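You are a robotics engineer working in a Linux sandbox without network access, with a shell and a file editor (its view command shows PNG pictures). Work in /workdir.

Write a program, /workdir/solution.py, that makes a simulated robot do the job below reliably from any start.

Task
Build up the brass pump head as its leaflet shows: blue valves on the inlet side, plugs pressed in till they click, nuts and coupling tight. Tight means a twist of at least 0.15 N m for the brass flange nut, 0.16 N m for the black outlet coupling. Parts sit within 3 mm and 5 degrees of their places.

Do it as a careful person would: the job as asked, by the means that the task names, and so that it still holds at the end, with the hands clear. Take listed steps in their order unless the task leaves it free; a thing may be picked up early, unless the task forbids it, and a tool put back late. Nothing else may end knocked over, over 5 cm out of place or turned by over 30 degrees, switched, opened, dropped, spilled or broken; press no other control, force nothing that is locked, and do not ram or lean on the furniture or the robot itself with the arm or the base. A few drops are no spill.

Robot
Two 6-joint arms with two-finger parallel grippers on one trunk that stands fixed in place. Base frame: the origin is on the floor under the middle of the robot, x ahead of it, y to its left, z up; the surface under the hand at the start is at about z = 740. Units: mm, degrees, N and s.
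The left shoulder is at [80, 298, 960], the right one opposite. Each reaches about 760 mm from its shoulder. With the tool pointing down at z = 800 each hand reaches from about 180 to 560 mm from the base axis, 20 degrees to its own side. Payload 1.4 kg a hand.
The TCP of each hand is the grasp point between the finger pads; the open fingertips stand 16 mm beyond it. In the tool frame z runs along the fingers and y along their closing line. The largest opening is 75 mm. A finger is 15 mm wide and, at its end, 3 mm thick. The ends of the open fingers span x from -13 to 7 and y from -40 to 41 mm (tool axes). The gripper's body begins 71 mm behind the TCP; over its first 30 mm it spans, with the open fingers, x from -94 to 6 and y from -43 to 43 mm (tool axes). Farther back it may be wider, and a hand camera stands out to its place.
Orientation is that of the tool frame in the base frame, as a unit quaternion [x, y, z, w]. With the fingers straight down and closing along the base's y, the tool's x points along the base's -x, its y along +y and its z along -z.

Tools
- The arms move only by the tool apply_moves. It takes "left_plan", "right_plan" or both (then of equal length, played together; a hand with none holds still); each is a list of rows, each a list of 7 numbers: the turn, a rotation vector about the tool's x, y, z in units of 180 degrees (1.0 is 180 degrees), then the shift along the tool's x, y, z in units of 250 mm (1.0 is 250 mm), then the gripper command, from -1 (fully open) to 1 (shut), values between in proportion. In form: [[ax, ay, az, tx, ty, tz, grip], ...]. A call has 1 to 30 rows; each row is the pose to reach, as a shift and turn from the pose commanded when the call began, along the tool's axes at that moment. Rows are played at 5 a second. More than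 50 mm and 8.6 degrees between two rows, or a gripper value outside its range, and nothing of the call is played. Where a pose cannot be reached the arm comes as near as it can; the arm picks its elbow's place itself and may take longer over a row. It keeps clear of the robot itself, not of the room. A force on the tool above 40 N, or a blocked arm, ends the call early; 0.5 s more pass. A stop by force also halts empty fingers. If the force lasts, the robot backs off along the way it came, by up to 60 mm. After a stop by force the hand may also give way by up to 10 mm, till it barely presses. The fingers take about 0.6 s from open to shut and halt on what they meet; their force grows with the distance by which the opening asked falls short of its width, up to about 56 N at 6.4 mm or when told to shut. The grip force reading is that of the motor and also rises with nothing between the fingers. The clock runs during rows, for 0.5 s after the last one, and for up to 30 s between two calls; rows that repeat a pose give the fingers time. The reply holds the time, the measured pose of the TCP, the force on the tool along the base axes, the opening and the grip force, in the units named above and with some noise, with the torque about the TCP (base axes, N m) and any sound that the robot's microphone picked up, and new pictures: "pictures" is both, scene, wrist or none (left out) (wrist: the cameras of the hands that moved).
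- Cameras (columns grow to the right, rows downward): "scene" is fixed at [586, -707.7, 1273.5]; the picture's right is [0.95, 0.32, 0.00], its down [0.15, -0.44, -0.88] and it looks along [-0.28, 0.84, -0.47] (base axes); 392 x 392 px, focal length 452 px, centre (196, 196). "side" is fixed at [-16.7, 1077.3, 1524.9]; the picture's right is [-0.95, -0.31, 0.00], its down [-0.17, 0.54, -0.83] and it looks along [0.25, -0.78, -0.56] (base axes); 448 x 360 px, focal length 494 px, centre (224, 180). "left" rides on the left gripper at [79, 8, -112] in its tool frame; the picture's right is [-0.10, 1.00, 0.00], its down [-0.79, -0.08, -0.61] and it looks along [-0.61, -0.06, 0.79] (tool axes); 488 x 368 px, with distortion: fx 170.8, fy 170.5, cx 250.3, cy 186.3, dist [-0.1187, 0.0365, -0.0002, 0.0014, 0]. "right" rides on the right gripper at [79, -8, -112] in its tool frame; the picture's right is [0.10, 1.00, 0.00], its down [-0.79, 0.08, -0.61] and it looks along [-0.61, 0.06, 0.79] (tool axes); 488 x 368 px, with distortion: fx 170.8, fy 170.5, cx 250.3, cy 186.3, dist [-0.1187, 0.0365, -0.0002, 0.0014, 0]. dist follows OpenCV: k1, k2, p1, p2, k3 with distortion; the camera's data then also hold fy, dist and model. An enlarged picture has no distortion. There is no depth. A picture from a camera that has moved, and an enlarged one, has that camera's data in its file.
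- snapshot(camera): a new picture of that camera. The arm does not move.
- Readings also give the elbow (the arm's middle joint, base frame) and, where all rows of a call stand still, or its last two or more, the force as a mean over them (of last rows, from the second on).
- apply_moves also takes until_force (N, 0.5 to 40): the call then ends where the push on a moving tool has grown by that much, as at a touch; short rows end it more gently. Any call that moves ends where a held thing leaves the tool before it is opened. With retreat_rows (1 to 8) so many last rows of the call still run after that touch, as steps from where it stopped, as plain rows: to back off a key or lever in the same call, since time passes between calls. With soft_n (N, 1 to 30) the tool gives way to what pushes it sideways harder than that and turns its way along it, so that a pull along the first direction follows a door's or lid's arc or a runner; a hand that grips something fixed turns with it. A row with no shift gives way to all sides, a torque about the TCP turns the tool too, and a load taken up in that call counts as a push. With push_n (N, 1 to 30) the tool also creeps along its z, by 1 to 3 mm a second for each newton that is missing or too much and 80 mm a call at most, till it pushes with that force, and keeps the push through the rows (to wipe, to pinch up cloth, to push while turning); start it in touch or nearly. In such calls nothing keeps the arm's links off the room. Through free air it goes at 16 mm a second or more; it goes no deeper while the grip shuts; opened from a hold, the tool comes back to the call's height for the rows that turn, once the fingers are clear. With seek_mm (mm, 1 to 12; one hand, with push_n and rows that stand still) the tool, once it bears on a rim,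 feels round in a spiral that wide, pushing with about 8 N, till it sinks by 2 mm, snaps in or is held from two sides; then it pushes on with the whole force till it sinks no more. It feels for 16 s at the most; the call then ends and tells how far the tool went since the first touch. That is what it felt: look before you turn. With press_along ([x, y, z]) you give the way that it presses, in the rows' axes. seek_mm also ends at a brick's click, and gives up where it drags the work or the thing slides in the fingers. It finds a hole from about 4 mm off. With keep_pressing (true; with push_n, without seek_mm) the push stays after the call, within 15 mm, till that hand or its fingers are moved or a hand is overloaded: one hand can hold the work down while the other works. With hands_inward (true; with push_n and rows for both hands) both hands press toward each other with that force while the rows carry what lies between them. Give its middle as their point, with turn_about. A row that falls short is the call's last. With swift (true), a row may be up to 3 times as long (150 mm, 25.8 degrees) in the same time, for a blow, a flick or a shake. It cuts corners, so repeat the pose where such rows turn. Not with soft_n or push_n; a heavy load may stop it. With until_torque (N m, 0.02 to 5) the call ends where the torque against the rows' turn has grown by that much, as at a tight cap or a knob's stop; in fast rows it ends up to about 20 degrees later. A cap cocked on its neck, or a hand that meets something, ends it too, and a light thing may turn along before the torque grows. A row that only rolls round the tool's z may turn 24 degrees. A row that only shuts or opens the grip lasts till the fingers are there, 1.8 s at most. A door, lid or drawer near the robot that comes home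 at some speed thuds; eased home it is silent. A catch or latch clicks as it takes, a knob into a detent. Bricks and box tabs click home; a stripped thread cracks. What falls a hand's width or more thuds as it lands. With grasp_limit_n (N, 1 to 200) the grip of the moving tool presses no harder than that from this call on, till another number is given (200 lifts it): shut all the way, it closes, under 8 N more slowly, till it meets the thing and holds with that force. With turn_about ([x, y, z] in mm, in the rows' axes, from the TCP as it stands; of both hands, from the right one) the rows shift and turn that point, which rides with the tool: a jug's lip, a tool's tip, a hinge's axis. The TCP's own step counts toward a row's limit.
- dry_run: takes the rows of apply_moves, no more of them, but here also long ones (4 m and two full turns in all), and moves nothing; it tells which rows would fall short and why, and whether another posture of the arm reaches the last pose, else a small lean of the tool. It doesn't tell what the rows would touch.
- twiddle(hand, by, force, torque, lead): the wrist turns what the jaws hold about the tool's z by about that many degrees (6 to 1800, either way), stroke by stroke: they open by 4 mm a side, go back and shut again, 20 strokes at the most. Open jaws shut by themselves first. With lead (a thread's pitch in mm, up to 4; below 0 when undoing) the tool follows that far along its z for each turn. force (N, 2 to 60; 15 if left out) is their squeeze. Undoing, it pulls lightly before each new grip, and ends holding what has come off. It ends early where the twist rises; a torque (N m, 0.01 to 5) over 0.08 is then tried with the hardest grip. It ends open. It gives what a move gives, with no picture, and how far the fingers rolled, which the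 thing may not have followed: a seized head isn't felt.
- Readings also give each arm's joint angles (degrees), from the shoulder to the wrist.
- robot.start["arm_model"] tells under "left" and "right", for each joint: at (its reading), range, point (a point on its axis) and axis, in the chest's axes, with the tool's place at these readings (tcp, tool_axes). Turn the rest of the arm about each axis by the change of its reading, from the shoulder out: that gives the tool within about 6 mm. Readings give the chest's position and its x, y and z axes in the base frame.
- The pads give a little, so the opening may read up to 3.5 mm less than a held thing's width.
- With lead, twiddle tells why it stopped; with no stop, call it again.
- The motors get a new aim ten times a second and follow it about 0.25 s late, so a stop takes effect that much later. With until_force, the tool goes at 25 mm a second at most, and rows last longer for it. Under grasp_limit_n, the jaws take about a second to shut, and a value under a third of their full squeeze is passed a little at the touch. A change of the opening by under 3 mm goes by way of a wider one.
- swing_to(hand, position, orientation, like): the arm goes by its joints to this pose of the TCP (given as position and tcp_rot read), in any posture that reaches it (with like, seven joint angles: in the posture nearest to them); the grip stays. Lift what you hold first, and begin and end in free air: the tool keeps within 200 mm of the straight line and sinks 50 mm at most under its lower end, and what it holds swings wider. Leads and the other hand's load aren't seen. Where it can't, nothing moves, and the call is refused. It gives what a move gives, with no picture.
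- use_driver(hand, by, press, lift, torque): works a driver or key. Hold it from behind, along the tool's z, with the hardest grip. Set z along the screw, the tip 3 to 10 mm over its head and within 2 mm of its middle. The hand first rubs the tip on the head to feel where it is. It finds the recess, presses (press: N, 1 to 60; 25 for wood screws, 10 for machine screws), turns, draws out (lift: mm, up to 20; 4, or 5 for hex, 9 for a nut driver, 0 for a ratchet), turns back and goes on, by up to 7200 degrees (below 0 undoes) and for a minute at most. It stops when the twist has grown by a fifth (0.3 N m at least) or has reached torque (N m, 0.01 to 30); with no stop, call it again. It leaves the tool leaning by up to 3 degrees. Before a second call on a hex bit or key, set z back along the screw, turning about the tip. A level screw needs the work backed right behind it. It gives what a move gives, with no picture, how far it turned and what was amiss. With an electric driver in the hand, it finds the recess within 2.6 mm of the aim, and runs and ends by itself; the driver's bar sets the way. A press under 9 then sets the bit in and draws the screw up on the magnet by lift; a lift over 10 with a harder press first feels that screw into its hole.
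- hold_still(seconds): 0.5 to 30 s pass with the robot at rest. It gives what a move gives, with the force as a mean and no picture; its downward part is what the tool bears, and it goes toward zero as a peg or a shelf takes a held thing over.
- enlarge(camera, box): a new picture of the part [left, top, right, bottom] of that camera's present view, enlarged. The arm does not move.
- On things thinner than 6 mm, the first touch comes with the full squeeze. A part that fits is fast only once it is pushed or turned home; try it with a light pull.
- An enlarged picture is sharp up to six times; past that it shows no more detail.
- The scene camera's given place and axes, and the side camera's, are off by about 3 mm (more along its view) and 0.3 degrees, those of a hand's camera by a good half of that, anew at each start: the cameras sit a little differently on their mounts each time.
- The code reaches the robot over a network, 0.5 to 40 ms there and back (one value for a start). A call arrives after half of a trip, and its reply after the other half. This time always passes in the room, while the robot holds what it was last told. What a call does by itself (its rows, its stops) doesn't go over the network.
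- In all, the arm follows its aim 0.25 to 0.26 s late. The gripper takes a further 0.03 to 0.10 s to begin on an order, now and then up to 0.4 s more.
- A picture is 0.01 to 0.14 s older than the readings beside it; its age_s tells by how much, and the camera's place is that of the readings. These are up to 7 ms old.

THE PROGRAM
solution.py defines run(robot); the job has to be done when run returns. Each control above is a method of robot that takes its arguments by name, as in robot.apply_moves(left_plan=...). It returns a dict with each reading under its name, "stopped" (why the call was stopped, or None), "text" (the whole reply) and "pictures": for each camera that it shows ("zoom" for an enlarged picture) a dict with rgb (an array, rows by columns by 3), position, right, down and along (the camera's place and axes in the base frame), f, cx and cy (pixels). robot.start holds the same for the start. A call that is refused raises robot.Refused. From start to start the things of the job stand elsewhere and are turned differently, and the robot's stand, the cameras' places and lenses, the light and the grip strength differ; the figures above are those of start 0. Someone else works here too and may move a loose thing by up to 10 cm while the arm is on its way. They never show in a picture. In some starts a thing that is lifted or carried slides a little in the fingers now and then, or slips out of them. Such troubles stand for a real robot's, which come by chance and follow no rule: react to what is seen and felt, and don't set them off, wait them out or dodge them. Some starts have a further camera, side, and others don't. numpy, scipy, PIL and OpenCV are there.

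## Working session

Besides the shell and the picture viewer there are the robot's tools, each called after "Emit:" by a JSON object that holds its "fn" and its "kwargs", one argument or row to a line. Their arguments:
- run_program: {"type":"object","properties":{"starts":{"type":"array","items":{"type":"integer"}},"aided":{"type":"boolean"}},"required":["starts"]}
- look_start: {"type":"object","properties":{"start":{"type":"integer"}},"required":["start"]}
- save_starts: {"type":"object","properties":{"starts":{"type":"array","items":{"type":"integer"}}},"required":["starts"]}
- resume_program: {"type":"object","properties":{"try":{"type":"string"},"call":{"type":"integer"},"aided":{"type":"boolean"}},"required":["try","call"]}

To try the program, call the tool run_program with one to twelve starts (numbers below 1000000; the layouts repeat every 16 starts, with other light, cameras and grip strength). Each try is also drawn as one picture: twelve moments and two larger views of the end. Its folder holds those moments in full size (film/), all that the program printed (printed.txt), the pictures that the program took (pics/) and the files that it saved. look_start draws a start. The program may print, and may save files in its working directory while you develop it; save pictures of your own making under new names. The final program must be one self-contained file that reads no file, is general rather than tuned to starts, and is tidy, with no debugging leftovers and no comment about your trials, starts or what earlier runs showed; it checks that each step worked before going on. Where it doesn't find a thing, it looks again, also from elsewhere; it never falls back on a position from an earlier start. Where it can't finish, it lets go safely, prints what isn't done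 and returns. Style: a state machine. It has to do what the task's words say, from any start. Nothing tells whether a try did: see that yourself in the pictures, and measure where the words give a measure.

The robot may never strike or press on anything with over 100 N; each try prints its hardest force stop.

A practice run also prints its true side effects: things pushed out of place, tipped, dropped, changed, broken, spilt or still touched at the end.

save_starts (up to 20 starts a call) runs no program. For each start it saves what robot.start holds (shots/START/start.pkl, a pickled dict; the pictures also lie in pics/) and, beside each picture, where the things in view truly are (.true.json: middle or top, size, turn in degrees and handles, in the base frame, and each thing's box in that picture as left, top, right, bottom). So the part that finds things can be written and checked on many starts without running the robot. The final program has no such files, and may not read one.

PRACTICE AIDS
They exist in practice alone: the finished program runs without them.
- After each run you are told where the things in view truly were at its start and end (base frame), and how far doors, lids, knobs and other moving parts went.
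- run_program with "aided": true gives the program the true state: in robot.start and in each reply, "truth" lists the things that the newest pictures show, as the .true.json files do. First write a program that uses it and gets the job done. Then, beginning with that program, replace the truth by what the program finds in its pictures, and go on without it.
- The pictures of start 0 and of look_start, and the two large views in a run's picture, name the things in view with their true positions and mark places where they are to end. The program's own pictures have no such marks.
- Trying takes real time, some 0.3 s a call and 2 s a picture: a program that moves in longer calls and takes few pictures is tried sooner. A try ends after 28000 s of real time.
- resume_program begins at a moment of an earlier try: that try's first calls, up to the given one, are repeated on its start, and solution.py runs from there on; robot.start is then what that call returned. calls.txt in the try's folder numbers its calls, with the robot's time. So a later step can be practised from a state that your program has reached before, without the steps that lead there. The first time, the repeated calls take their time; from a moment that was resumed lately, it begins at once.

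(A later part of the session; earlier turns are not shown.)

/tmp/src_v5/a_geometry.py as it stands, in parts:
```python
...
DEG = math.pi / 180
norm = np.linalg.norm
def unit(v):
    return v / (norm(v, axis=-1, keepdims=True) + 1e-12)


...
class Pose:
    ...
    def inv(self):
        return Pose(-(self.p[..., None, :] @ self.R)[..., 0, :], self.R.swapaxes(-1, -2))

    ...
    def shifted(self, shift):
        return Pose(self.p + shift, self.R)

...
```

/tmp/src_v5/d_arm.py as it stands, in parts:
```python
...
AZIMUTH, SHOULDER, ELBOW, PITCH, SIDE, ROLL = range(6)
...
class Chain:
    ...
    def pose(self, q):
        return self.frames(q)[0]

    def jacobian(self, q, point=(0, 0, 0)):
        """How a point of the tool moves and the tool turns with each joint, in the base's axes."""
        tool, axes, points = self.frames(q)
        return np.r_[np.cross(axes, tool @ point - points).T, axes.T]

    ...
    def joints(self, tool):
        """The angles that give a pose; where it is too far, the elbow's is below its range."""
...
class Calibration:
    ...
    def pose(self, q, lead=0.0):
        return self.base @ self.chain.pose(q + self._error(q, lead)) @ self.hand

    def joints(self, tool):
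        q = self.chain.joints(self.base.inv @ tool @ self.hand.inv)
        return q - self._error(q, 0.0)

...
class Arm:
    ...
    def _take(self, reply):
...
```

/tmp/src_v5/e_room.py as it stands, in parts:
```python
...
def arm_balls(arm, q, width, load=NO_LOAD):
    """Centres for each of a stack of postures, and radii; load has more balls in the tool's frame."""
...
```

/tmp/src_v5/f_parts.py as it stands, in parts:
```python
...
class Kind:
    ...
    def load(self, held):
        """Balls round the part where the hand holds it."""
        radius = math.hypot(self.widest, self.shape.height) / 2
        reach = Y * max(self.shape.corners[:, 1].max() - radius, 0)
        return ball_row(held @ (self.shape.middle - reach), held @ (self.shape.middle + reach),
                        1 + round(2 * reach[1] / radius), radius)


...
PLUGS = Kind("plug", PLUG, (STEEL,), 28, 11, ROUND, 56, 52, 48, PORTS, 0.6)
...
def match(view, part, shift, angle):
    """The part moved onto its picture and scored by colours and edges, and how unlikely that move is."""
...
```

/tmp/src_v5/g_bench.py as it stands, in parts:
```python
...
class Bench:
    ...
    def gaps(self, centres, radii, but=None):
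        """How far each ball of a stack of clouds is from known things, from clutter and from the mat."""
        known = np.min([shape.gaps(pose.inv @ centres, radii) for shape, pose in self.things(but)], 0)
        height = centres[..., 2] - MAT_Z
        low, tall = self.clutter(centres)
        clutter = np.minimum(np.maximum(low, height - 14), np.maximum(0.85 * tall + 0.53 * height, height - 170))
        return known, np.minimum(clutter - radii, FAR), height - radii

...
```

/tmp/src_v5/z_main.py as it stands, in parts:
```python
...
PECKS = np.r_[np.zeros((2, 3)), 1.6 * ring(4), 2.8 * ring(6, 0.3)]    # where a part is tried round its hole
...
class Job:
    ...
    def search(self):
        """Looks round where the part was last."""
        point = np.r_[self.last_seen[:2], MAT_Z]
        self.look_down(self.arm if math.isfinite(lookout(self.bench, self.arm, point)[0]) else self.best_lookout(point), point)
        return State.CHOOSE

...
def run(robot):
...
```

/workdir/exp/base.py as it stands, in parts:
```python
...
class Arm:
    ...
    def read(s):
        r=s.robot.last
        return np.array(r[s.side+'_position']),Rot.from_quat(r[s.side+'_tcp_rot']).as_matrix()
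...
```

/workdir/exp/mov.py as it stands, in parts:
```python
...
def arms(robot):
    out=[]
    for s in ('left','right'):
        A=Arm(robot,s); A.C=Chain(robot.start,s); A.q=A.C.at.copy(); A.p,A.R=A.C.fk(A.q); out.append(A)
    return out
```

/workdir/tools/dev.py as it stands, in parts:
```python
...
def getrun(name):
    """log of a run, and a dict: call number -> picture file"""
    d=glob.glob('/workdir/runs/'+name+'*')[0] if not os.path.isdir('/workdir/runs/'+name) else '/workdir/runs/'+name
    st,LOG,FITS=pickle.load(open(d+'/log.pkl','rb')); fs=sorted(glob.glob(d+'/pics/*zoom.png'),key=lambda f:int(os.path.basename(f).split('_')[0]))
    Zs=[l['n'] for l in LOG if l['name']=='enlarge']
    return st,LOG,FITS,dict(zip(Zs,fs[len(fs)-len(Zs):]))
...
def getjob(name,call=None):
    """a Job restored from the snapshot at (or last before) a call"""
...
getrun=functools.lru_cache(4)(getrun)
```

View /workdir/view/a.png

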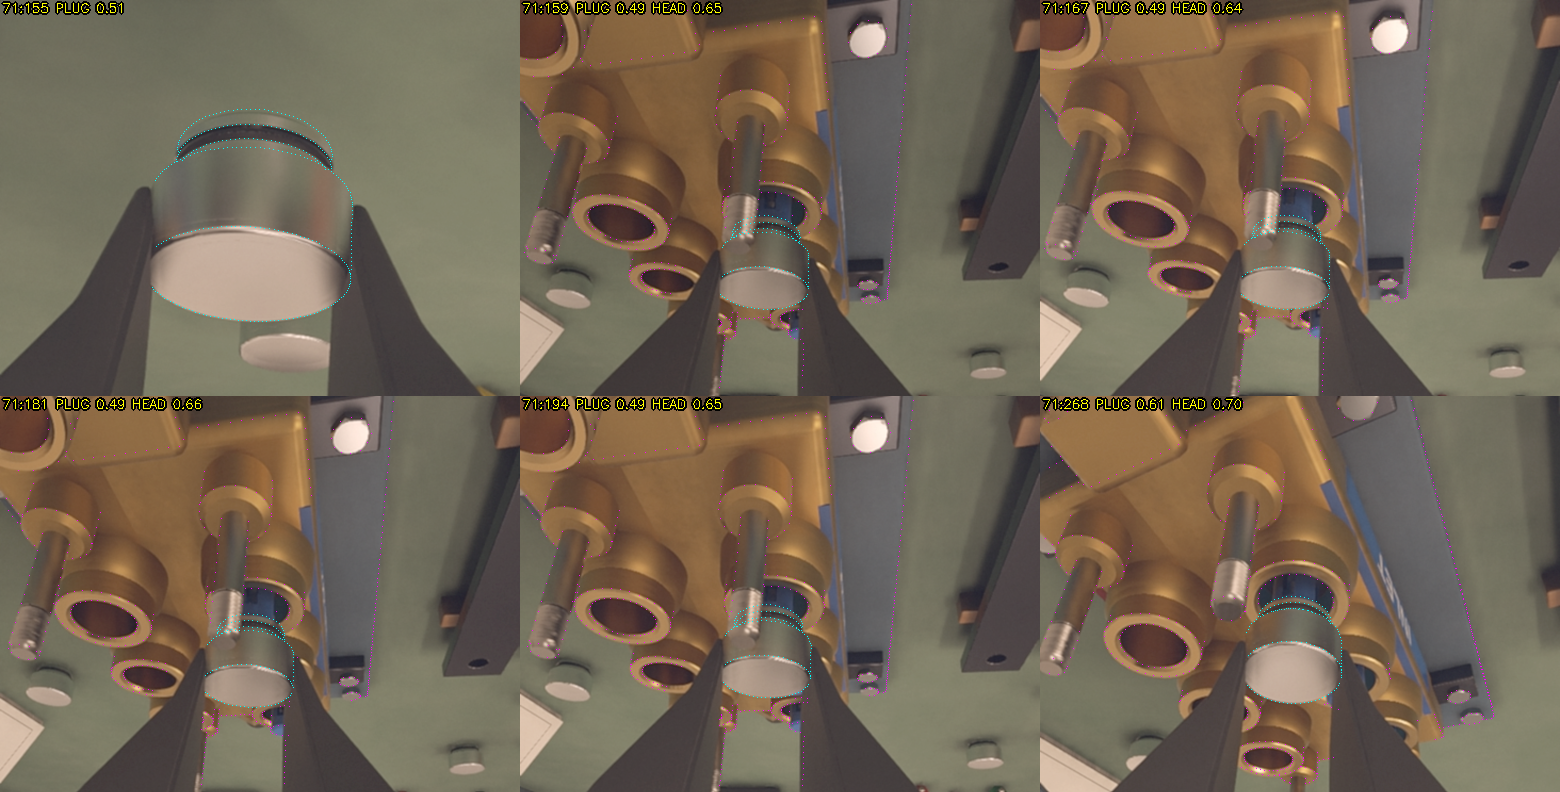

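```bash
cd /workdir && ls runs/020_start71/film/ && grep -h "trim" runs/020_start71/notes.txt | awk '{print $1,$2,$4,$5,$7,$8,$9,$10,$11}' | awk 'NR<75' | tr '\n' ';' | cut -c1-4500; cat src/g_bench.py src/e_room.py
```

```text
00_0s.png
01_31s.png
02_79s.png
03_116s.png
04_187s.png
05_260s.png
06_402s.png
07_554s.png
08_686s.png
09_805s.png
10_999s.png
11_1137s.png
[76 87s] [-0.35 -4.42 [0.5 1.34 1.09 -0.91 0.75;[77 89s] [0.51 -0.32 [0.15 0.59 0.3 -0.7 0.5;[100 116s] [-1.57 -3.42 [0.42 1.5 0.53 -0.74 0.74;[101 118s] [0.04 -0.34 [0.22 0.59 0.25 -0.6 0.76;[137 169s] [-1.84 -3.39 [0.38 1.68 0.69 -0.96 0.86;[138 172s] [-2.55 0.94 [0.01 0.58 0.44 -1.46 0.62;[139 173s] [1.64 0.22 [0.01 0.61 0.29 -0.94 0.44;[140 175s] [-0.95 -1.38 [0.15 0.55 0.32 -1.38 0.84;[141 177s] [0.47 -0.2 [0.15 0.6 0.19 -1.12 0.83;[159 201s] [-0.97 -0.73 [0.24 1.9 0.4 0.06 0.53;[160 203s] [3.65 -0.67 [0.24 0.5 0.49 1.09 0.27;[161 205s] [-1.87 0.62 [0.2 0.5 0.35 0.8 0.92;[162 207s] [-1.44 0.33 [0.09 0.48 0.39 0.51 0.87;[163 208s] [0.55 -0.34 [0.04 0.51 0.34 0.6 0.58;[167 213s] [-0.95 -0.18 [0.1 1.66 0.87 -0.47 0.09;[168 215s] [0.31 -1.05 [0.15 0.47 0.57 -0.72 0.01;[169 217s] [0.6 2.3 [0.07 0.5 0.34 0.06 0.75;[170 219s] [-0.12 -0.01 [0.09 0.47 0.12 -0.47 0.83;[181 231s] [-3.01 0.04 [-0.15 1.65 0.95 -0.64 0.87;[182 234s] [0.43 -1.71 [-0.08 0.52 0.52 -0.87 0.64;[183 236s] [-0.19 0. [-0.09 0.51 0.36 -0.3 0.62;[194 248s] [-0.1 -1.96 [0.19 -1.59 0.99 -0.34 0.65;[195 250s] [0.12 -0.43 [0.24 -0.79 0.46 0.42 0.93;[199 255s] [-0.02 -0.46 [0.25 -1.19 0.35 -0.1 0.94;[203 260s] [-3.42 1.19 [0.04 1.84 0.38 -0.46 0.9;[204 262s] [-0.64 0.12 [0.05 0.48 0.44 -0.68 1.02;[208 267s] [-3.89 -1.18 [-0.05 2.04 0.15 0.14 0.5;[209 269s] [2.4 -0.24 [0. 0.52 0.36 0.81 0.27;[210 271s] [-0.48 0.81 [0.01 0.47 0.39 0.76 0.7;[211 273s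] [-1. 0.21 [0.02 0.47 0.36 0.22 0.87;[212 274s] [0.56 -0.32 [0.05 0.5 0.31 0.8 0.91;[216 279s] [-1. -3.85 [0.22 1.81 0.75 -0.26 0.5;[217 281s] [-0.73 0.67 [0.14 0.54 0.31 0.48 0.69;[218 283s] [-0.22 -0.43 [0.22 0.56 0.23 0.42 0.95;[222 288s] [0.22 -2.1 [0.17 1.84 0.35 -0.09 0.73;[223 290s] [0.34 0.12 [0.16 0.53 0.45 0.49 0.83;[227 295s] [1. 0.6 [-0. 1.9 0.21 0.01 0.57;[228 297s] [2.51 1.24 [-0.02 0.51 0.43 0.9 0.31;[229 299s] [0.59 0.13 [0.01 0.51 0.35 1.04 0.28;[233 303s] [-2.37 2.84 [0.04 2.27 0.25 -0.25 0.09;[234 306s] [2.09 1.55 [0.06 0.47 0.15 1.12 0.83;[235 307s] [-0.69 0.92 [-0.01 0.47 0.02 1.19 0.86;[236 309s] [-0.92 -0.47 [0.06 0.46 0.04 0.22 1.09;[237 311s] [0.75 -0.55 [0.08 0.45 0.01 1.23 0.28;[238 312s] [-0.46 0.5 [-0. 0.44 0.06 1.09 0.86;[242 317s] [-4.66 1.16 [0.17 2.3 -0.1 0.23 -0.03;[243 320s] [0.57 0.48 [0.17 0.49 0.11 0.52 0.68;[268 356s] [-1.13 0.62 [-0.2 1.5 0.89 -0.46 0.48;[269 358s] [0. -0.93 [-0.11 0.47 0.52 -0.66 0.42;[270 360s] [0.55 0.55 [-0.09 0.49 0.32 -0.07 0.56;[291 388s] [0.06 -0.49 [0.26 1.86 0.62 -0.03 0.05;[313 420s] [-0.51 -2.07 [0.32 1.41 1.66 -0.95 -0.76;[314 423s] [-0.43 2.38 [0.06 1.01 0.04 -1.01 -0.83;[315 424s] [3.09 -1.85 [0.07 0.62 0.23 -0.38 -0.72;[316 426s] [-1.49 1.49 [0.08 0.67 0.16 -0.74 -0.29;[317 428s] [1.13 -1.64 [0.17 0.62 0.18 -0.36 -0.5;[318 430s] [0.45 0.62 [0.11 0.61 0.05 -0.21 -0.41;[322 435s] [0.32 -0.48 [-0.03 1.33 1.67 -0.99 0.54;[326 440s] [-1.86 0.09 [-0.02 1.18 1.33 -0.81 -0.7;[327 442s] [-1.78 0.84 [-0.03 0.97 -0.32 -0.58 -0.83;[328 444s] [-2.08 -0.02 [0.05 0.67 -0.33 -0.98 -0.28;[329 446s] [0.1 0.18 [-0.01 0.65 -0.24 -1.09 -0.96;[333 450s] [0.22 -1.6 [0.08 1.49 0.86 -0.4 0.79;[334 453s] [-0.48 1.82 [-0.02 0.91 -0.08 0.76 0.73;[335 455s] [1.96 -1.08 [-0.11 0.68 -0.06 1.22 0.49;[336 456s] [0.36 -1.27 [-0.04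 0.65 -0. 1.43 0.29;[337 458s] [0.28 0.22 [-0.03 0.63 -0.02 1.48 0.54;[361 498s] [-2.24 -0.95 [0.16 1.69 1.04 -0.71 -0.98;[362 501s] [-0.14 0.11 [0.08 0.59 0.5 -0.87 -0.44;[382 530s] [-3.03 2.53 [-0.34 1.39 0.62 -0.65 -0.57;[383 533s] [0.02 -1.71 [-0.13 0.58 0.3 -0.68 -0.74;[384 534s] [0.22 0.14 [-0.1 0.61 0.18 -0.49 -0.64;[480 743s] [-1.65 -1.77 [-0.3 1.63 0.83 -1.19 0.3;[481 745s] [1.23 -1.3 [-0.05 0.54 0.4 -1.06 0.69;
# ----------------------------------------------------------------------------------------------
# The bench: the head as built so far, the loose parts, and a map of where the mat is clear
# ----------------------------------------------------------------------------------------------

CELL = 2.0
LIKELY = 0.56    # the score from which a part is believed in


def level_grid(xs, ys, z):
    return np.stack(np.meshgrid(xs, ys, z), -1)[:, :, 0]


GRID = level_grid(np.arange(-400, 400, CELL), np.arange(-500, 500, CELL), 0.0)


def morph(mask, operation, radius):
    disc = cv2.getStructuringElement(cv2.MORPH_ELLIPSE, (2 * round(radius / CELL) + 1,) * 2)
    return cv2.morphologyEx(mask.astype(np.uint8), operation, disc) > 0


def signed_distance(mask):
    outside, inside = (cv2.distanceTransform(m.astype(np.uint8), cv2.DIST_L2, 5) for m in (~mask, mask))
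    return CELL * np.clip(outside - inside, -500, 500)


def find_head(robot, camera):
    """The head's pose from the brass that a camera sees; None if it doesn't show there."""
    lens = robot.snapshot(camera=camera)["pictures"][camera]
    tint = mat_hue(hues(lens["rgb"]))
    view = View(robot.enlarge(camera=camera, box=[0, 0, *lens["rgb"].shape[1::-1]])["pictures"]["zoom"], tint)
    cells = level_grid(np.arange(200, 800, 4.0), np.arange(-500, 500, 4.0), MAT_Z + 40)
    row, column, shown = view.index(view.pixels(view.pose.inv @ cells))
    brass = cv2.GaussianBlur(view.stuff[row, column, BRASS] * shown, (0, 0), 12, borderType=cv2.BORDER_CONSTANT)
    for _ in range(3):
        peak = cells.reshape(-1, 3)[brass.argmax()]
        brass[norm(cells - peak, axis=2) < 120] = 0
        frame = picture_box(lens, camera_pose(lens).inv @ ball(peak, 190))
        if frame is None:
            continue
        view = View(robot.enlarge(camera=camera, box=frame)["pictures"]["zoom"], tint)
        guesses = (Pose(peak - 40 * Z) @ spin(Z, yaw * DEG) for yaw in range(0, 360, 40))
        fit = max((fit_shape(view, HEAD, *view.expect(guess, spread([20, 20, 0.1], [0.05, 0.05, 15])))
                   for guess in guesses), key=lambda f: f.support)
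        if fit.support > 0.62:
            head = view.pose @ fit.pose
            return Pose([*head.p[:2], MAT_Z]) @ spin(Z, head.yaw)
    return None


class Bench:
    def __init__(self, head):
        self.head, self.built, self.parts, self.failed_grips = head, HEAD, [], []
        self.clear = (head @ GRID)[..., 0] < STAND_FRONT + 20
        self.bare = np.zeros_like(self.clear)
        self.to_low = self.to_tall = signed_distance(self.bare)

    def seat(self, kind, place):
        return self.head @ Pose([*place, kind.seat])

    def build_up(self, fitted):
        self.built = Shape(HEAD.solids + [s.moved(np.r_[place, kind.seat]) for kind, place in fitted for s in kind.shape.solids])

    def things(self, but=None):
        return [(STAND, Pose()), (self.built, self.head)] + [(p.kind.shape, p.pose) for p in self.parts if p is not but]

    def sight(self, arm, view):
        """Calibrates the arm on the head as its picture shows it; tells whether that worked."""
        if view is None:
            return False
        fit = fit_shape(view, self.built, *view.expect(self.head, spread(0.05, 0.02)))
        if fit.support < 0.52 or fit.count < 150:
            return False
        arm.learn(view, fit, self.head)
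        return True

    def close_view(self, arm, point, radius):
        """An enlarged picture round a point, without what the robot's own stand hides."""
        view = arm.look(ball(point, radius), 60)
        if view is not None:
            ahead = [(x, point[1] + y, 857) for x in (STAND_FRONT - 60, STAND_FRONT) for y in range(-200, 201, 20)]
            ahead = view.pose.inv @ np.array(ahead)
            ahead = ahead[unit(ahead)[:, 2] > 0.2]
            if len(ahead) > 2:
                view.hide(ahead, 0.0)
        return view

    def inspect(self, arm, point, heading, kinds, expected=False):
        """Looks closely at a point and notes the part that lies there, if any."""
        view = self.close_view(arm, point, 115 if COVERS in kinds else 42)
        part = view and identify(view, point, heading, kinds)
        if not part or part.score < LIKELY - 0.1 * (expected and norm(part.middle - point) < 8):
            return None
        self.parts = [other for other in self.parts if norm(other.middle - part.middle) > 16] + [part]
        return part

    def _covered(self, view, things):
        """The cells that these things hide in a picture."""
        mask, eye = np.zeros(GRID.shape[:2], np.uint8), self.head.inv @ view.pose.p
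        for shape, pose in things:
            for solid in shape.solids:
                corners = self.head.inv @ pose @ solid.corners
                if corners[:, 2].max() < eye[2] - 10:
                    cells = (eye + (corners - eye) * eye[2] / (eye[2] - corners[:, 2:]) - GRID[0, 0]) / CELL
                    cv2.fillConvexPoly(mask, cv2.convexHull(np.rint(cells[:, :2]).astype(np.int32)), 1)
        return morph(mask, cv2.MORPH_DILATE, 4)

    def _gone(self, view, part):
        points, stuff = probes(view, part.kind.shape, view.pose.inv @ part.pose, 200)
        row, column, shown = view.index(view.pixels(view.pose.inv @ part.pose @ points[(stuff != MAT) & (stuff != ANY)]))
        return (view.stuff[row, column, MAT] * shown).sum() > 0.6 * len(shown)

    def scan(self, arm, centre, radius):
        """Brings the parts and the map up to date round a point."""
        view = self.close_view(arm, centre, radius)
        if view is None:
            return
        self.parts = [p for p in self.parts if norm(p.middle - centre) > radius or not self._gone(view, p)]
        cells = self.head @ GRID
        row, column, shown = view.index(view.pixels(view.pose.inv @ cells))
        stuff = view.stuff[row, column]
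        mat = shown & (stuff[..., MAT] > 0.5)
        odd = shown & ~mat & ~self._covered(view, self.things())
        odd &= ~morph(morph(odd, cv2.MORPH_ERODE, 35), cv2.MORPH_DILATE, 39) & (stuff[..., WOOD] < 0.5)
        count, labels = cv2.connectedComponents(morph(odd, cv2.MORPH_OPEN, 4).astype(np.uint8))
        for blob in (labels == k for k in range(1, count)):
            middle, size, angle = cv2.minAreaRect(cells[blob][:, :2].astype(np.float32))
            point = view.on_level(view.pixels(view.pose.inv @ np.r_[middle, MAT_Z]), MAT_Z + 11)
            look = stuff[blob].mean(0)
            kinds = [k for k in KINDS if (k is COVERS) == (max(size) > 110) and look[list(k.stuffs)].sum() > 0.15]
            if kinds and blob.sum() > 24 and norm(point - centre) < radius:
                self.inspect(arm, point, (angle + 90 * (size[0] > size[1])) * DEG, kinds)
        self.clear &= ~morph(shown & (stuff[..., WOOD] > 0.5), cv2.MORPH_OPEN, 2)
        self.clear |= mat | self._covered(view, self.things()[1:])
        self.bare |= mat
        self._chart()

    def _chart(self):
        """Whatever isn't clear is taken for low clutter, or for a tall, sloping thing where it is wide."""
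        tall = morph(morph(~self.clear, cv2.MORPH_OPEN, 35), cv2.MORPH_DILATE, 16) & ~self.clear
        self.to_tall = signed_distance(morph(tall, cv2.MORPH_CLOSE, 25))
        self.to_low = signed_distance(morph(~self.clear, cv2.MORPH_OPEN, 2))

    def clutter(self, points):
        """How far the low and the tall clutter are from points, seen from above."""
        at = np.rint((self.head.inv @ points - GRID[0, 0])[..., 1::-1] / CELL).astype(int)
        at = tuple(np.moveaxis(np.clip(at, 0, np.array(GRID.shape[:2]) - 1), -1, 0))
        return self.to_low[at], self.to_tall[at]

    def gaps(self, centres, radii, but=None):
        """How far each ball of a stack of clouds is from known things, from clutter and from the mat."""
        known = np.min([shape.gaps(pose.inv @ centres, radii) for shape, pose in self.things(but)], 0)
        height = centres[..., 2] - MAT_Z
        low, tall = self.clutter(centres)
        clutter = np.minimum(np.maximum(low, height - 14), np.maximum(0.85 * tall + 0.53 * height, height - 170))
        return known, np.minimum(clutter - radii, FAR), height - radii

    def room(self, points, but=None):
        """How far points are from anything on the mat, seen from above."""
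        low, tall = self.clutter(points)
        level = (points * (X + Y) + (MAT_Z + 8) * Z).reshape(-1, 1, 3)
        known = np.min([shape.gaps(pose.inv @ level, np.array([FAR])) for shape, pose in self.things(but)[1:]], 0) + FAR
        return np.minimum(np.minimum(low, tall - 30), known.reshape(low.shape))

    def free_spots(self, radius):
        """Points of the mat with nothing within this radius."""
        bare = morph(morph(self.bare, cv2.MORPH_CLOSE, 4), cv2.MORPH_ERODE, radius)
        spots = self.head @ GRID[::12, ::12][bare[::12, ::12]]
        return spots[(self.room(spots) > radius) & (spots[:, 0] > STAND_FRONT + 80)]
# ----------------------------------------------------------------------------------------------
# The robot's own body: its stand as a shape, and an arm as a cloud of balls (x, y, z, radius)
# ----------------------------------------------------------------------------------------------

STAND_FRONT = 163.0
STAND = Shape([box(BLACK, -65, STAND_FRONT, -436, 436, 804, 857), Round(BLACK, 857, 1500, 45)]
              + [Round(BLACK, 857, 1020, 65, at=(60, y)) for y in (-300, 300)])


def ball_row(a, b, count, radius):
    return np.c_[np.linspace(a, b, count), np.full(count, radius)]


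FINGER_BALLS = np.concatenate([
    ball_row((7 - r, r, z), (back + r, r, z), count, r)
    for z, back, r, count in ((14.5, -8, 1.5, 4), (10.5, -12, 1.8, 5), (6, -17, 2.3, 5), (1, -22, 2.7, 5),
                              (-5, -28, 3.2, 6), (-12, -35, 4, 6), (-21, -45, 5.2, 6), (-32, -58, 7, 6),
                              (-45, -74, 9.5, 6), (-62, -96, 11, 6))])
HAND_BALLS = np.concatenate(
    [ball_row((-8, y, -85), (-80, y, -85), 4, 15) for y in (-29, 0, 29)]
    + [ball_row((-44, 0, -115), (-44, 0, -180), 3, 34), ball_row((0, 0, -122), (66, 0, -126), 5, 10),
       ball_row((88, -6, -126), (88, 6, -126), 2, 15)])
NO_LOAD = np.zeros((0, 4))


def hand_balls(width):
    return np.concatenate([(FINGER_BALLS + [0, width / 2, 0, 0]) * [1, side, 1, 1] for side in (-1, 1)] + [HAND_BALLS])


def arm_balls(arm, q, width, load=NO_LOAD):
    """Centres for each of a stack of postures, and radii; load has more balls in the tool's frame."""
    hand = np.r_[hand_balls(width), load]
    _, axes, points = arm.chain.frames(q)
    links = np.concatenate([np.linspace(points[:, ELBOW], points[:, PITCH], 6, axis=1),
                            (points[:, SIDE] - 52 * axes[:, SIDE])[:, None]], 1)
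    return np.concatenate([arm.calibration.pose(q) @ hand[:, :3], links], 1), np.r_[hand[:, 3], [42] * 7]


def allowed(arm, q, width):
    """Which postures the robot lets its hand take so near the stand; it goes by its readings."""
    hand = hand_balls(width)
    return STAND.gaps(arm.chain.pose(q) @ hand[:, :3], hand[:, 3] * np.where(hand[:, 3] < 12, 1.55, 1)).min(1) > 3.5
```

```bash
cd /workdir && cat tools/dev.py | sed -n 1,200p | grep -n "def getjob" -A28; cat > /tmp/d1.py <<'E'
from dev import *
import sys
def gapstat(run):
    st,LOG,FITS,FF=getrun(run)
    notes=open(f'runs/{run}/notes.txt').read().split('\n')
    import re,pickle
    snaps=sorted(pickle.load(open(f'runs/{run}/snaps.pkl','rb'))[1])
    kind=None
    for l in notes:
        m=re.match(r'\[(\d+) \d+s\] CHOOSE (\w+)',l)
        if m: kind=l.split('CHOOSE')[1]
        m=re.match(r'\[(\d+) \d+s\]   peck (\d+) (\[.*?\])',l)
        if m and kind:
            n=int(m[1]); j=getjob(run,min(s for s in snaps if s>=n) if any(s>=n for s in snaps) else snaps[-1])
            j0=getjob(run,max(s for s in snaps if s<n))
            side=[k for k in LOG[n-1]['kw'] if k.endswith('plan')][0][:-5]; arm=j.arms[side=='right']; arm._take(LOG[n-1]['rep'])
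            dz=float(m[3][1:-1].split()[2]); k=j0.kind
            t=arm.calibration.pose(arm.q); deep=(k.seat if k is PLUGS else k.entered)-k.rim
            q=arm.calibration.joints(t.shifted((deep-dz)*Z))[None]
            c,r=arm_balls(arm,q,k.width); g=[j0.bench.built.gaps(j0.bench.head.inv@c[:,i:i+1],r[i:i+1])[0,0] for i in range(len(r))]
            i=int(np.argmin(g)); print(n,kind,m[2],m[3],'gap %.1f'%g[i],(arm.calibration.pose(q[0]).inv@c[0,i]).round(),(j0.bench.head.inv@c[0,i]).round())
gapstat(sys.argv[1])
E
./py /tmp/d1.py 020_start71
```

```text
42:def getjob(name,call=None):
43-    """a Job restored from the snapshot at (or last before) a call"""
44-    if 'Job' not in globals(): exec(compile(open('/workdir/src/z_main.py').read(),'/workdir/src/z_main.py','exec'),globals())
45-    st,SN=pickle.load(open('/workdir/runs/'+name+'/snaps.pkl','rb')); S=SN[min(SN) if call is None else max(k for k in SN if k<=call)]
46-    j=Job(Fake(st)); b=j.bench=Bench(Pose(*S['head'])); b.parts=[Part(KINDS[k],Pose(p,R),s) for k,p,R,s in S['parts']]
47-    b.clear=np.unpackbits(S['clear']).reshape(b.clear.shape)>0; b._chart(); left=[(KINDS[k],p) for k,p in S['steps']]
48-    if len(left)>10 or call:
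49-        j.done=[Step(s.kind,s.place,Pose()) for s in j.steps[:[(s.kind,s.place) for s in j.steps].index(left[0])]]; b.build_up((s.kind,s.place) for s in j.done)
50-    b.bare=np.unpackbits(S.get('bare',S['clear'])).reshape(b.clear.shape)>0
51-    j.steps=[Step(*s) for s in left]; j.arm=j.arms[S['arm']]
52-    for a,d in zip(j.arms,S['arms']):
53-        a.q,a.aim,a.opening,a.width=d['q'],d['aim'],d['opening'],d['width']; c=a.calibration; c.state,c.covariance,c.seen_at=d['state'],d['cov'],d['seen']
54-    return j
55-exec(compile(open('/workdir/src/z_main.py').read(),'/workdir/src/z_main.py','exec'))
56-np.set_printoptions(precision=2,suppress=True,linewidth=200)
57-def getview(r,n,w=75):
58-    st,LOG,FITS,F=getrun(r); l=LOG[n-1]; v=View(dict(l['rep']['pictures']['zoom'],rgb=np.array(Image.open(F[n]).convert('RGB'))),gettint(r,l['kw']['camera']),Pose(*l['cam'][:2]),l['cam'][2])
59-    m=Pose((79,8 if l['kw']['camera']=='left' else -8,-112),turn(rotvec(np.array([[-.1,1,0],[-.79,-.08,-.61],[-.61,-.06,.79]] if l['kw']['camera']=='left' else [[.1,1,0],[-.79,.08,-.61],[-.61,.06,.79]]).T)))
60-    for g in gripper_pieces(w): v.hide(m.inv@g,2.)
61-    v.mount=m
62-    return v
63-def mapim(j):
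64-    b=j.bench; im=np.zeros(b.clear.shape+(3,),np.uint8); im[b.clear]=(0,110,0); im[b.to_low<0]=(150,150,150); im[b.to_tall<0]=(200,60,60)
65-    for sh,p in b.things()[1:]:
66-        for s in sh.solids: cv2.polylines(im,[cv2.convexHull(np.rint((b.head.inv@p@s.corners-GRID[0,0])[:,:2]/CELL).astype(np.int32))],True,(255,255,0))
67-    return np.ascontiguousarray(im[::-1])
68-
69-_T={}
70-def gettint(r,cam):
78  blue valve (-27.0, -43.0) 0 [1.6 0.74 -8.54] gap 2.1 [ 6. -9. 14.] [-25. -49.  59.]
102  blue valve (-27.0, 0.0) 0 [0.32 1.31 -7.3] gap 4.3 [ 6.  8. 14.] [-33.  10.  61.]
142  blue valve (-27.0, 43.0) 0 [1.32 1.63 -5.82] gap 6.5 [ 5.  8. 14.] [-31.  51.  63.]
164  plug (-27.0, -43.0) 0 [-0.11 0.92 -2.83] gap 1.2 [  6. -16.  14.] [-15. -50.  58.]
171  plug (-27.0, -43.0) 1 [0.22 2.91 -5.68] gap 1.0 [  6. -16.  14.] [-14. -49.  58.]
184  plug (-27.0, -43.0) 2 [0.94 1.34 -7.22] gap 1.1 [  6. -16.  14.] [-13. -51.  58.]
196  plug (-27.0, -43.0) 3 [-0.15 2.39 -3.18] gap 0.8 [  6. -16.  14.] [-15. -49.  58.]
200  plug (-27.0, -43.0) 4 [0.4 1.27 -2.84] gap 0.8 [  6. -16.  14.] [-14. -49.  58.]
205  plug (-27.0, -43.0) 5 [0.53 0.73 -2.76] gap 0.9 [ 6. 16. 14.] [-44. -43.  58.]
213  plug (-27.0, -43.0) 6 [5.75 0.11 5.95] gap 0.7 [ 5. 16. 14.] [-39. -42.  58.]
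219  plug (-27.0, -43.0) 7 [1.04 1.98 -3.18] gap 1.0 [  6. -16.  15.] [-14. -48.  58.]
224  plug (-27.0, -43.0) 8 [-2.36 2.42 -1.77] gap 1.0 [  6. -16.  14.] [-17. -48.  58.]
230  plug (-27.0, -43.0) 9 [-1.17 -0.75 -1.61] gap 1.0 [  6. -16.  14.] [-16. -51.  58.]
239  plug (-27.0, -43.0) 10 [2.12 -1.37 6.66] gap 0.7 [ 5. 16. 14.] [-43. -44.  57.]
244  plug (-27.0, -43.0) 11 [4.4 -0.23 6.1] gap 0.6 [ 5. 16. 14.] [-40. -42.  57.]
271  plug (-27.0, -43.0) 0 [0.64 -0.19 -6.93] gap 4.3 [ 6. 16. 15.] [-43. -39.  61.]
292  plug (-27.0, 0.0) 0 [0.69 0.7 -7.24] gap 4.5 [  2. -16.  15.] [-19. -11.  64.]
319  plug (-27.0, 43.0) 0 [2.44 -1.3 7.3] gap 3.6 [  6. -16.  14.] [-39.  38.  60.]
323  plug (-27.0, 43.0) 1 [0.05 -2.55 5.73] gap 3.9 [  6. -16.  14.] [-42.  36.  61.]
330  plug (-27.0, 43.0) 2 [0.58 0.27 -1.49] gap 4.1 [  5. -16.  14.] [-41.  39.  61.]
338  plug (-27.0, 43.0) 3 [-0.07 1.27 -5.25] gap 4.2 [  6. -15.  14.] [-44.  39.  61.]
363  cover (-27.0, 0) 0 [-0.32 0.61 -7.39] gap 5.0 [-2. 16. 14.] [-10.  -4.  73.]
385  nut (-27.0, -76.0) 0 [1.08 -1.14 -5.57] gap 5.8 [  6. -11.  14.] [-27. -86.  91.]
483  nut (-27.0, 76.0) 0 [1.71 -0.91 -5.65] gap 6.6 [  6. -11.  15.] [-20.  67.  91.]
```

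```bash
cd /workdir && cat > /tmp/d1.py <<'E'
from dev import *
import sys,re,pickle
def gapstat(run):
    st,LOG,FITS,FF=getrun(run)
    notes=open(f'runs/{run}/notes.txt').read().split('\n')
    snaps=sorted(pickle.load(open(f'runs/{run}/snaps.pkl','rb'))[1])
    kind=None; prev=''
    for l in notes:
        m=re.match(r'\[(\d+) \d+s\] CHOOSE (\w+)',l)
        if m: kind=l.split('CHOOSE')[1]
        m=re.match(r'\[(\d+) \d+s\]   peck (\d+) (\[.*?\])',l)
        if m and kind and ('plug' in kind or 'valve' in kind):
            n=int(m[1]); dz=float(m[3][1:-1].split()[2])
            if int(prev[1:].split()[0])==n: prev=l; continue
            if dz>2 or m[2]=='0':
                j=getjob(run,min(s for s in snaps if s>=n) if any(s>=n for s in snaps) else snaps[-1])
                j0=getjob(run,max(s for s in snaps if s<n))
                side=[k for k in LOG[n-1]['kw'] if k.endswith('plan')][0][:-5]; arm=j.arms[side=='right']; arm._take(LOG[n-1]['rep'])
                k=j0.kind; q=arm.q[None]
                c,r=arm_balls(arm,q,k.width); loc=arm.calibration.pose(q[0]).inv@c[0]
                g=[j0.bench.built.gaps(j0.bench.head.inv@c[:,i:i+1],r[i:i+1])[0,0] if loc[i,2]<12 else 99 for i in range(len(r))]
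                i=int(np.argmin(g)); R.append((dz>2,g[i]))
                if dz>2: print(run[:3],run[9:],n,kind,m[2],m[3],'lean %.0f'%(180-arm.calibration.pose(q[0]).tilt/DEG),'gap %.1f'%g[i],loc[i].round(),(j0.bench.head.inv@c[0,i]).round())
        prev=l
R=[]
for r in sorted(glob.glob('runs/019*')+glob.glob('runs/020*')):
    try: gapstat(os.path.basename(r))
    except Exception as e: print(r,repr(e))
R=np.array(R); print(np.sort(R[R[:,0]==0,1]).round(1))
E
./py /tmp/d1.py
```

```text
019 64 231  plug (-27.0, -43.0) 0 [2.46 -2.89 7.38] lean 20 gap 10.9 [-19. -17.   1.] [-36. -64.  96.]
019 64 236  plug (-27.0, -43.0) 1 [2.57 -2.97 7.] lean 20 gap 10.6 [-19. -17.   1.] [-36. -65.  96.]
019 64 265  plug (-27.0, 0.0) 0 [3.29 -1.7 6.98] lean 10 gap 15.1 [  5. -16.  10.] [-40.  -4.  79.]
019 64 296  plug (-27.0, 43.0) 0 [2.7 7.96 12.18] lean 31 gap 7.3 [-10. -16.  10.] [-40.  43.  70.]
019 64 330  plug (-27.0, 43.0) 7 [3.41 8.6 10.3] lean 32 gap 7.8 [-10. -16.  10.] [-39.  44.  71.]
019 64 440  plug (27.0, 0.0) 0 [3.45 -1.71 6.87] lean 20 gap 15.6 [  5. -16.  10.] [17. -8. 80.]
019 65 320  plug (27.0, 0.0) 0 [0.9 -0.02 5.26] lean 39 gap 16.5 [ 5. 16. 10.] [32. 15. 79.]
019 65 328  plug (27.0, 0.0) 1 [5.35 -2.94 7.46] lean 40 gap 17.5 [ 5. 16. 10.] [35. 11. 81.]
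019 65 337  plug (27.0, 0.0) 2 [5.03 -1.76 7.3] lean 40 gap 18.1 [ 5. 16. 10.] [35. 13. 81.]
019 65 364  plug (27.0, 43.0) 0 [2.4 -0.1 7.62] lean 29 gap 13.2 [ 4. 17. -5.] [39. 61. 94.]
019 66 258  plug (-27.0, 43.0) 0 [4.14 -2.9 18.37] lean 23 gap 11.8 [-10. -16.  11.] [-39.  36.  75.]
019 66 263  plug (-27.0, 43.0) 1 [4.2 -2.55 18.96] lean 25 gap 11.0 [-10. -16.  10.] [-39.  37.  74.]
019 66 794  plug (-27.0, 43.0) 2 [5.23 -2.52 6.97] lean 2 gap 13.5 [  1. -16.  11.] [-38.  43.  78.]
019 72 325  plug (27.0, 43.0) 0 [3.54 -1.01 6.79] lean 20 gap 16.0 [  5. -16.  10.] [11. 41. 79.]
019 74 224  plug (-27.0, 0.0) 0 [2.76 -2.63 6.58] lean 21 gap 15.7 [ 5. 16. 10.] [-17.  10.  79.]
019 74 313  plug (27.0, 0.0) 0 [4.53 -4.1 6.7] lean 30 gap 14.5 [ 5. 16. 10.] [39.  9. 78.]
019 74 327  plug (27.0, 0.0) 2 [2.97 -0.96 4.28] lean 29 gap 12.7 [ 5. 16. 11.] [37. 12. 75.]
019 74 361  plug (27.0, 43.0) 0 [4.21 -2.04 6.45] lean 40 gap 12.4 [  5. -16.  11.] [13. 40. 75.]
019 78 286  plug (27.0, -43.0) 0 [2.53 -1.89 6.47] lean 20 gap 12.4 [-19. -17.   1.] [ 16. -63.  95.]
019 78 322  plug (27.0, 0.0) 0 [2.63 -1.41 6.44] lean 10 gap 14.4 [  5. -16.  10.] [11. -4. 77.]
019 78 359  plug (27.0, 43.0) 0 [2.66 -3.28 6.54] lean 29 gap 7.3 [-24.  18. -12.] [12. 74. 88.]
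019 79 292  plug (-27.0, 43.0) 0 [1.6 1.72 6.23] lean 9 gap 13.9 [-25.  17.  -5.] [-42.  66.  98.]
019 79 332  plug (27.0, -43.0) 1 [1.25 -1.77 5.59] lean 40 gap 13.1 [-15. -16.   6.] [ 17. -61.  93.]
019 79 339  plug (27.0, -43.0) 2 [3.05 -0.93 6.2] lean 40 gap 13.4 [-10. -16.  10.] [ 17. -59.  88.]
019 79 364  plug (27.0, -43.0) 5 [1.59 -6.38 7.25] lean 41 gap 10.7 [-10. -16.  10.] [ 17. -63.  89.]
019 79 371  plug (27.0, -43.0) 6 [5.24 -2.66 7.3] lean 41 gap 11.7 [-10. -16.  10.] [ 20. -60.  89.]
019 79 403  plug (27.0, 0.0) 0 [1.12 0.5 6.72] lean 10 gap 14.9 [ 5. 16. 10.] [13.  7. 78.]
020 71 213  plug (-27.0, -43.0) 6 [5.75 0.11 5.95] lean 29 gap 11.6 [ 5. 16. 10.] [-40. -43.  75.]
020 71 239  plug (-27.0, -43.0) 10 [2.12 -1.37 6.66] lean 28 gap 13.8 [  3. -18. -12.] [-14. -62.  97.]
020 71 244  plug (-27.0, -43.0) 11 [4.4 -0.23 6.1] lean 29 gap 12.1 [ 5. 16. 11.] [-41. -44.  75.]
020 71 319  plug (-27.0, 43.0) 0 [2.44 -1.3 7.3] lean 28 gap 14.0 [ 4. 17. -5.] [-15.  60.  95.]
020 71 323  plug (-27.0, 43.0) 1 [0.05 -2.55 5.73] lean 28 gap 13.7 [ 4. 17. -5.] [-17.  59.  94.]
020 83 159  plug (-27.0, -43.0) 0 [1.48 -2.09 7.66] lean 29 gap 12.7 [-15. -16.   6.] [-35. -60.  93.]
020 83 164  plug (-27.0, -43.0) 1 [1.88 -2.45 7.46] lean 29 gap 12.1 [-15. -16.   6.] [-35. -61.  93.]
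020 83 171  plug (-27.0, -43.0) 2 [4.73 -3.6 7.6] lean 30 gap 10.3 [-15. -16.   6.] [-32. -62.  93.]
020 83 180  plug (-27.0, -43.0) 3 [3.34 -1.45 7.26] lean 29 gap 12.3 [-15. -16.   6.] [-34. -60.  93.]
020 88 154  plug (-27.0, -43.0) 0 [1.33 -0.99 5.6] lean 30 gap 16.4 [ 5. 16. 10.] [-15. -32.  79.]
020 88 159  plug (-27.0, -43.0) 1 [2.12 -1.44 5.76] lean 31 gap 16.6 [ 5. 16. 11.] [-15. -33.  80.]
020 93 202  plug (-27.0, 43.0) 0 [2.22 -5.5 6.56] lean 21 gap 14.9 [ 5. 16. 10.] [-13.  48.  78.]
020 94 165  plug (-27.0, 0.0) 0 [1.88 -3.17 5.97] lean 12 gap 14.7 [-6. 16. 10.] [-30.  15.  78.]
020 94 193  plug (-27.0, 43.0) 0 [1.51 -1.83 5.59] lean 1 gap 14.6 [  5. -16.  10.] [-42.  41.  78.]
[ 4.9  5.1  5.4  5.5  5.5  5.7  5.7  5.9  6.1  6.2  6.3  6.4  6.4  6.5  6.5  6.6  6.6  6.8  6.8  6.9  6.9  6.9  6.9  6.9  6.9  7.   7.   7.1  7.1  7.1  7.2  7.3  7.3  7.3  7.4  7.4  7.5  7.6  7.6
  7.6  7.8  7.9  7.9  8.   8.1  8.1  8.3  8.4  8.6  8.6  8.8  8.9  9.6  9.6  9.7  9.9 10.5 10.5 10.7 10.7 10.9 10.9 11.  11.  11.  11.  11.  11.  11.1 11.2 11.4 11.4 11.5 11.6 11.7 11.7 11.8 11.8
 11.8 12.  12.  12.1 12.1 12.2 12.2 12.2 12.3 12.4 12.5 12.6 12.7 12.7 12.7 12.7 12.8 12.8 12.8 12.8 12.9 12.9 12.9 13.  13.  13.  13.  13.1 13.3 13.4 13.4 13.4 13.4 13.5 13.6 13.6 13.7 13.8 13.9
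 13.9 14.  14.  14.1 14.1 14.1 14.1 14.1 14.4 14.8 15.3 16.6 18.3 19.  20.3]
```

```bash
cd /workdir && grep -n "PLUG =\|VALVE" -A2 src/b_shapes.py | head -30; cat > /tmp/d2.py <<'E'
from dev import *
import sys,re,pickle
def stat(run):
    st,LOG,FITS,FF=getrun(run)
    notes=open(f'runs/{run}/notes.txt').read().split('\n')
    j=getjob(run); kind=None; prev=''
    for l in notes:
        m=re.match(r'\[(\d+) \d+s\] CHOOSE (\w+)',l)
        if m: kind=l.split('CHOOSE')[1]
        m=re.match(r'\[(\d+) \d+s\]   peck (\d+) (\[.*?\])',l)
        if m and kind and sys.argv[1] in kind and int(prev[1:].split()[0])!=int(m[1]):
            n=int(m[1]); p=np.array(m[3][1:-1].split(),float)
            side=[k for k in LOG[n-1]['kw'] if k.endswith('plan')][0][:-5]; arm=j.arms[side=='right']; arm._take(LOG[n-1]['rep'])
            J=arm.chain.jacobian(arm.q,(0,0,25))[:3,SHOULDER]; out=J[:2]/J[2]; u=unit(out); v=np.array([-u[1],u[0]])
            miss=np.array(re.search(r'trim \[(.*?)\]',prev)[1].split(),float)[:2]+PECKS[int(m[2])][:2]
            R.append((norm(out),miss@u,miss@v,p[:2]@u,p[:2]@v,p[2],int(m[2])))
        prev=l
R=[]
for r in sorted(glob.glob('runs/01[789]*')+glob.glob('runs/020*')):
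    try: stat(os.path.basename(r))
    except Exception as e: print(r,repr(e))
R=np.array(R); print(len(R))
top=R[:,5]>2; rim=(R[:,5]<=2)&(R[:,5]>-3.3); ok=R[:,5]<=-3.3
for nm,s in (('top',top),('rim',rim),('in',ok)):
    print(nm,s.sum(),'first',(s&(R[:,6]==0)).sum(),'mean',R[s].mean(0),'sd',R[s].std(0))
for lo,hi in ((-9,-2),(-2,-1),(-1,-.4),(-.4,0),(0,.4),(.4,1),(1,2),(2,9)):
    s=(R[:,1]>lo)&(R[:,1]<=hi); print(lo,hi,(s&top).sum(),(s&rim).sum(),(s&ok).sum())
for lo,hi in ((0,.3),(.3,.35),(.35,.4),(.4,.45),(.45,1)):
    s=(R[:,0]>lo)&(R[:,0]<=hi)&(R[:,6]<2); print('slope',lo,hi,(s&top).sum(),(s&rim).sum(),(s&ok).sum())
E
./py /tmp/d2.py plug; ./py /tmp/d2.py valve | head -4
```

```text
171:BLUE_VALVE, RED_VALVE = valve_shape(BLUE), valve_shape(RED)
172:PLUG = Shape([Round(ANY, 0, 2.4, 11, lines="b"), Round(BLACK, 2.4, 4.7, 11, lines="tb"),
173-              Round(ANY, 4.7, 8, 11, lines=""), Round(ANY, 8, 19, 14, lines="bs"),
174-              Round(STEEL, 19, 19.6, 14, lines="t")])
139
top 41 first 22 mean [0.32 0.35 0.3  3.22 0.3  7.4  1.59] sd [0.06 1.24 1.16 2.14 2.13 2.84 2.7 ]
rim 24 first 7 mean [ 0.32 -0.75  0.26 -0.25  0.38 -2.2   2.33] sd [0.04 1.17 0.92 1.01 0.97 0.74 2.59]
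in 74 first 42 mean [ 0.37 -0.02  0.14  0.13  0.19 -6.37  0.88] sd [0.06 0.74 0.76 0.91 0.86 1.11 1.44]
-9 -2 1 3 1
-2 -1 4 9 5
-1 -0.4 4 4 13
-0.4 0 7 2 23
0 0.4 4 1 14
0.4 1 14 2 10
1 2 2 3 8
2 9 5 0 0
slope 0 0.3 14 5 5
slope 0.3 0.35 4 3 20
slope 0.35 0.4 8 5 14
slope 0.4 0.45 3 0 12
slope 0.45 1 0 0 8
89
top 0 first 0 mean [nan nan nan nan nan nan nan] sd [nan nan nan nan nan nan nan]
rim 5 first 3 mean [ 0.32 -0.53  0.02 -0.58 -0.25 -1.82  0.4 ] sd [0.03 1.41 0.26 1.14 0.78 0.82 0.49]
in 84 first 80 mean [ 0.36  0.02  0.04  0.03  0.03 -8.56  0.07] sd [0.06 0.62 0.49 0.7  0.62 1.32 0.34]/tmp/d2.py:25: RuntimeWarning: Mean of empty slice.
  print(nm,s.sum(),'first',(s&(R[:,6]==0)).sum(),'mean',R[s].mean(0),'sd',R[s].std(0))
numpy/_core/_methods.py:136: RuntimeWarning: invalid value encountered in divide
  ret = um.true_divide(
numpy/_core/_methods.py:222: RuntimeWarning: Degrees of freedom <= 0 for slice
  ret = _var(a, axis=axis, dtype=dtype, out=out, ddof=ddof,
numpy/_core/_methods.py:180: RuntimeWarning: invalid value encountered in divide
  arrmean = um.true_divide(arrmean, div, out=arrmean,
numpy/_core/_methods.py:211: RuntimeWarning: invalid value encountered in divide
  ret = um.true_divide(
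```

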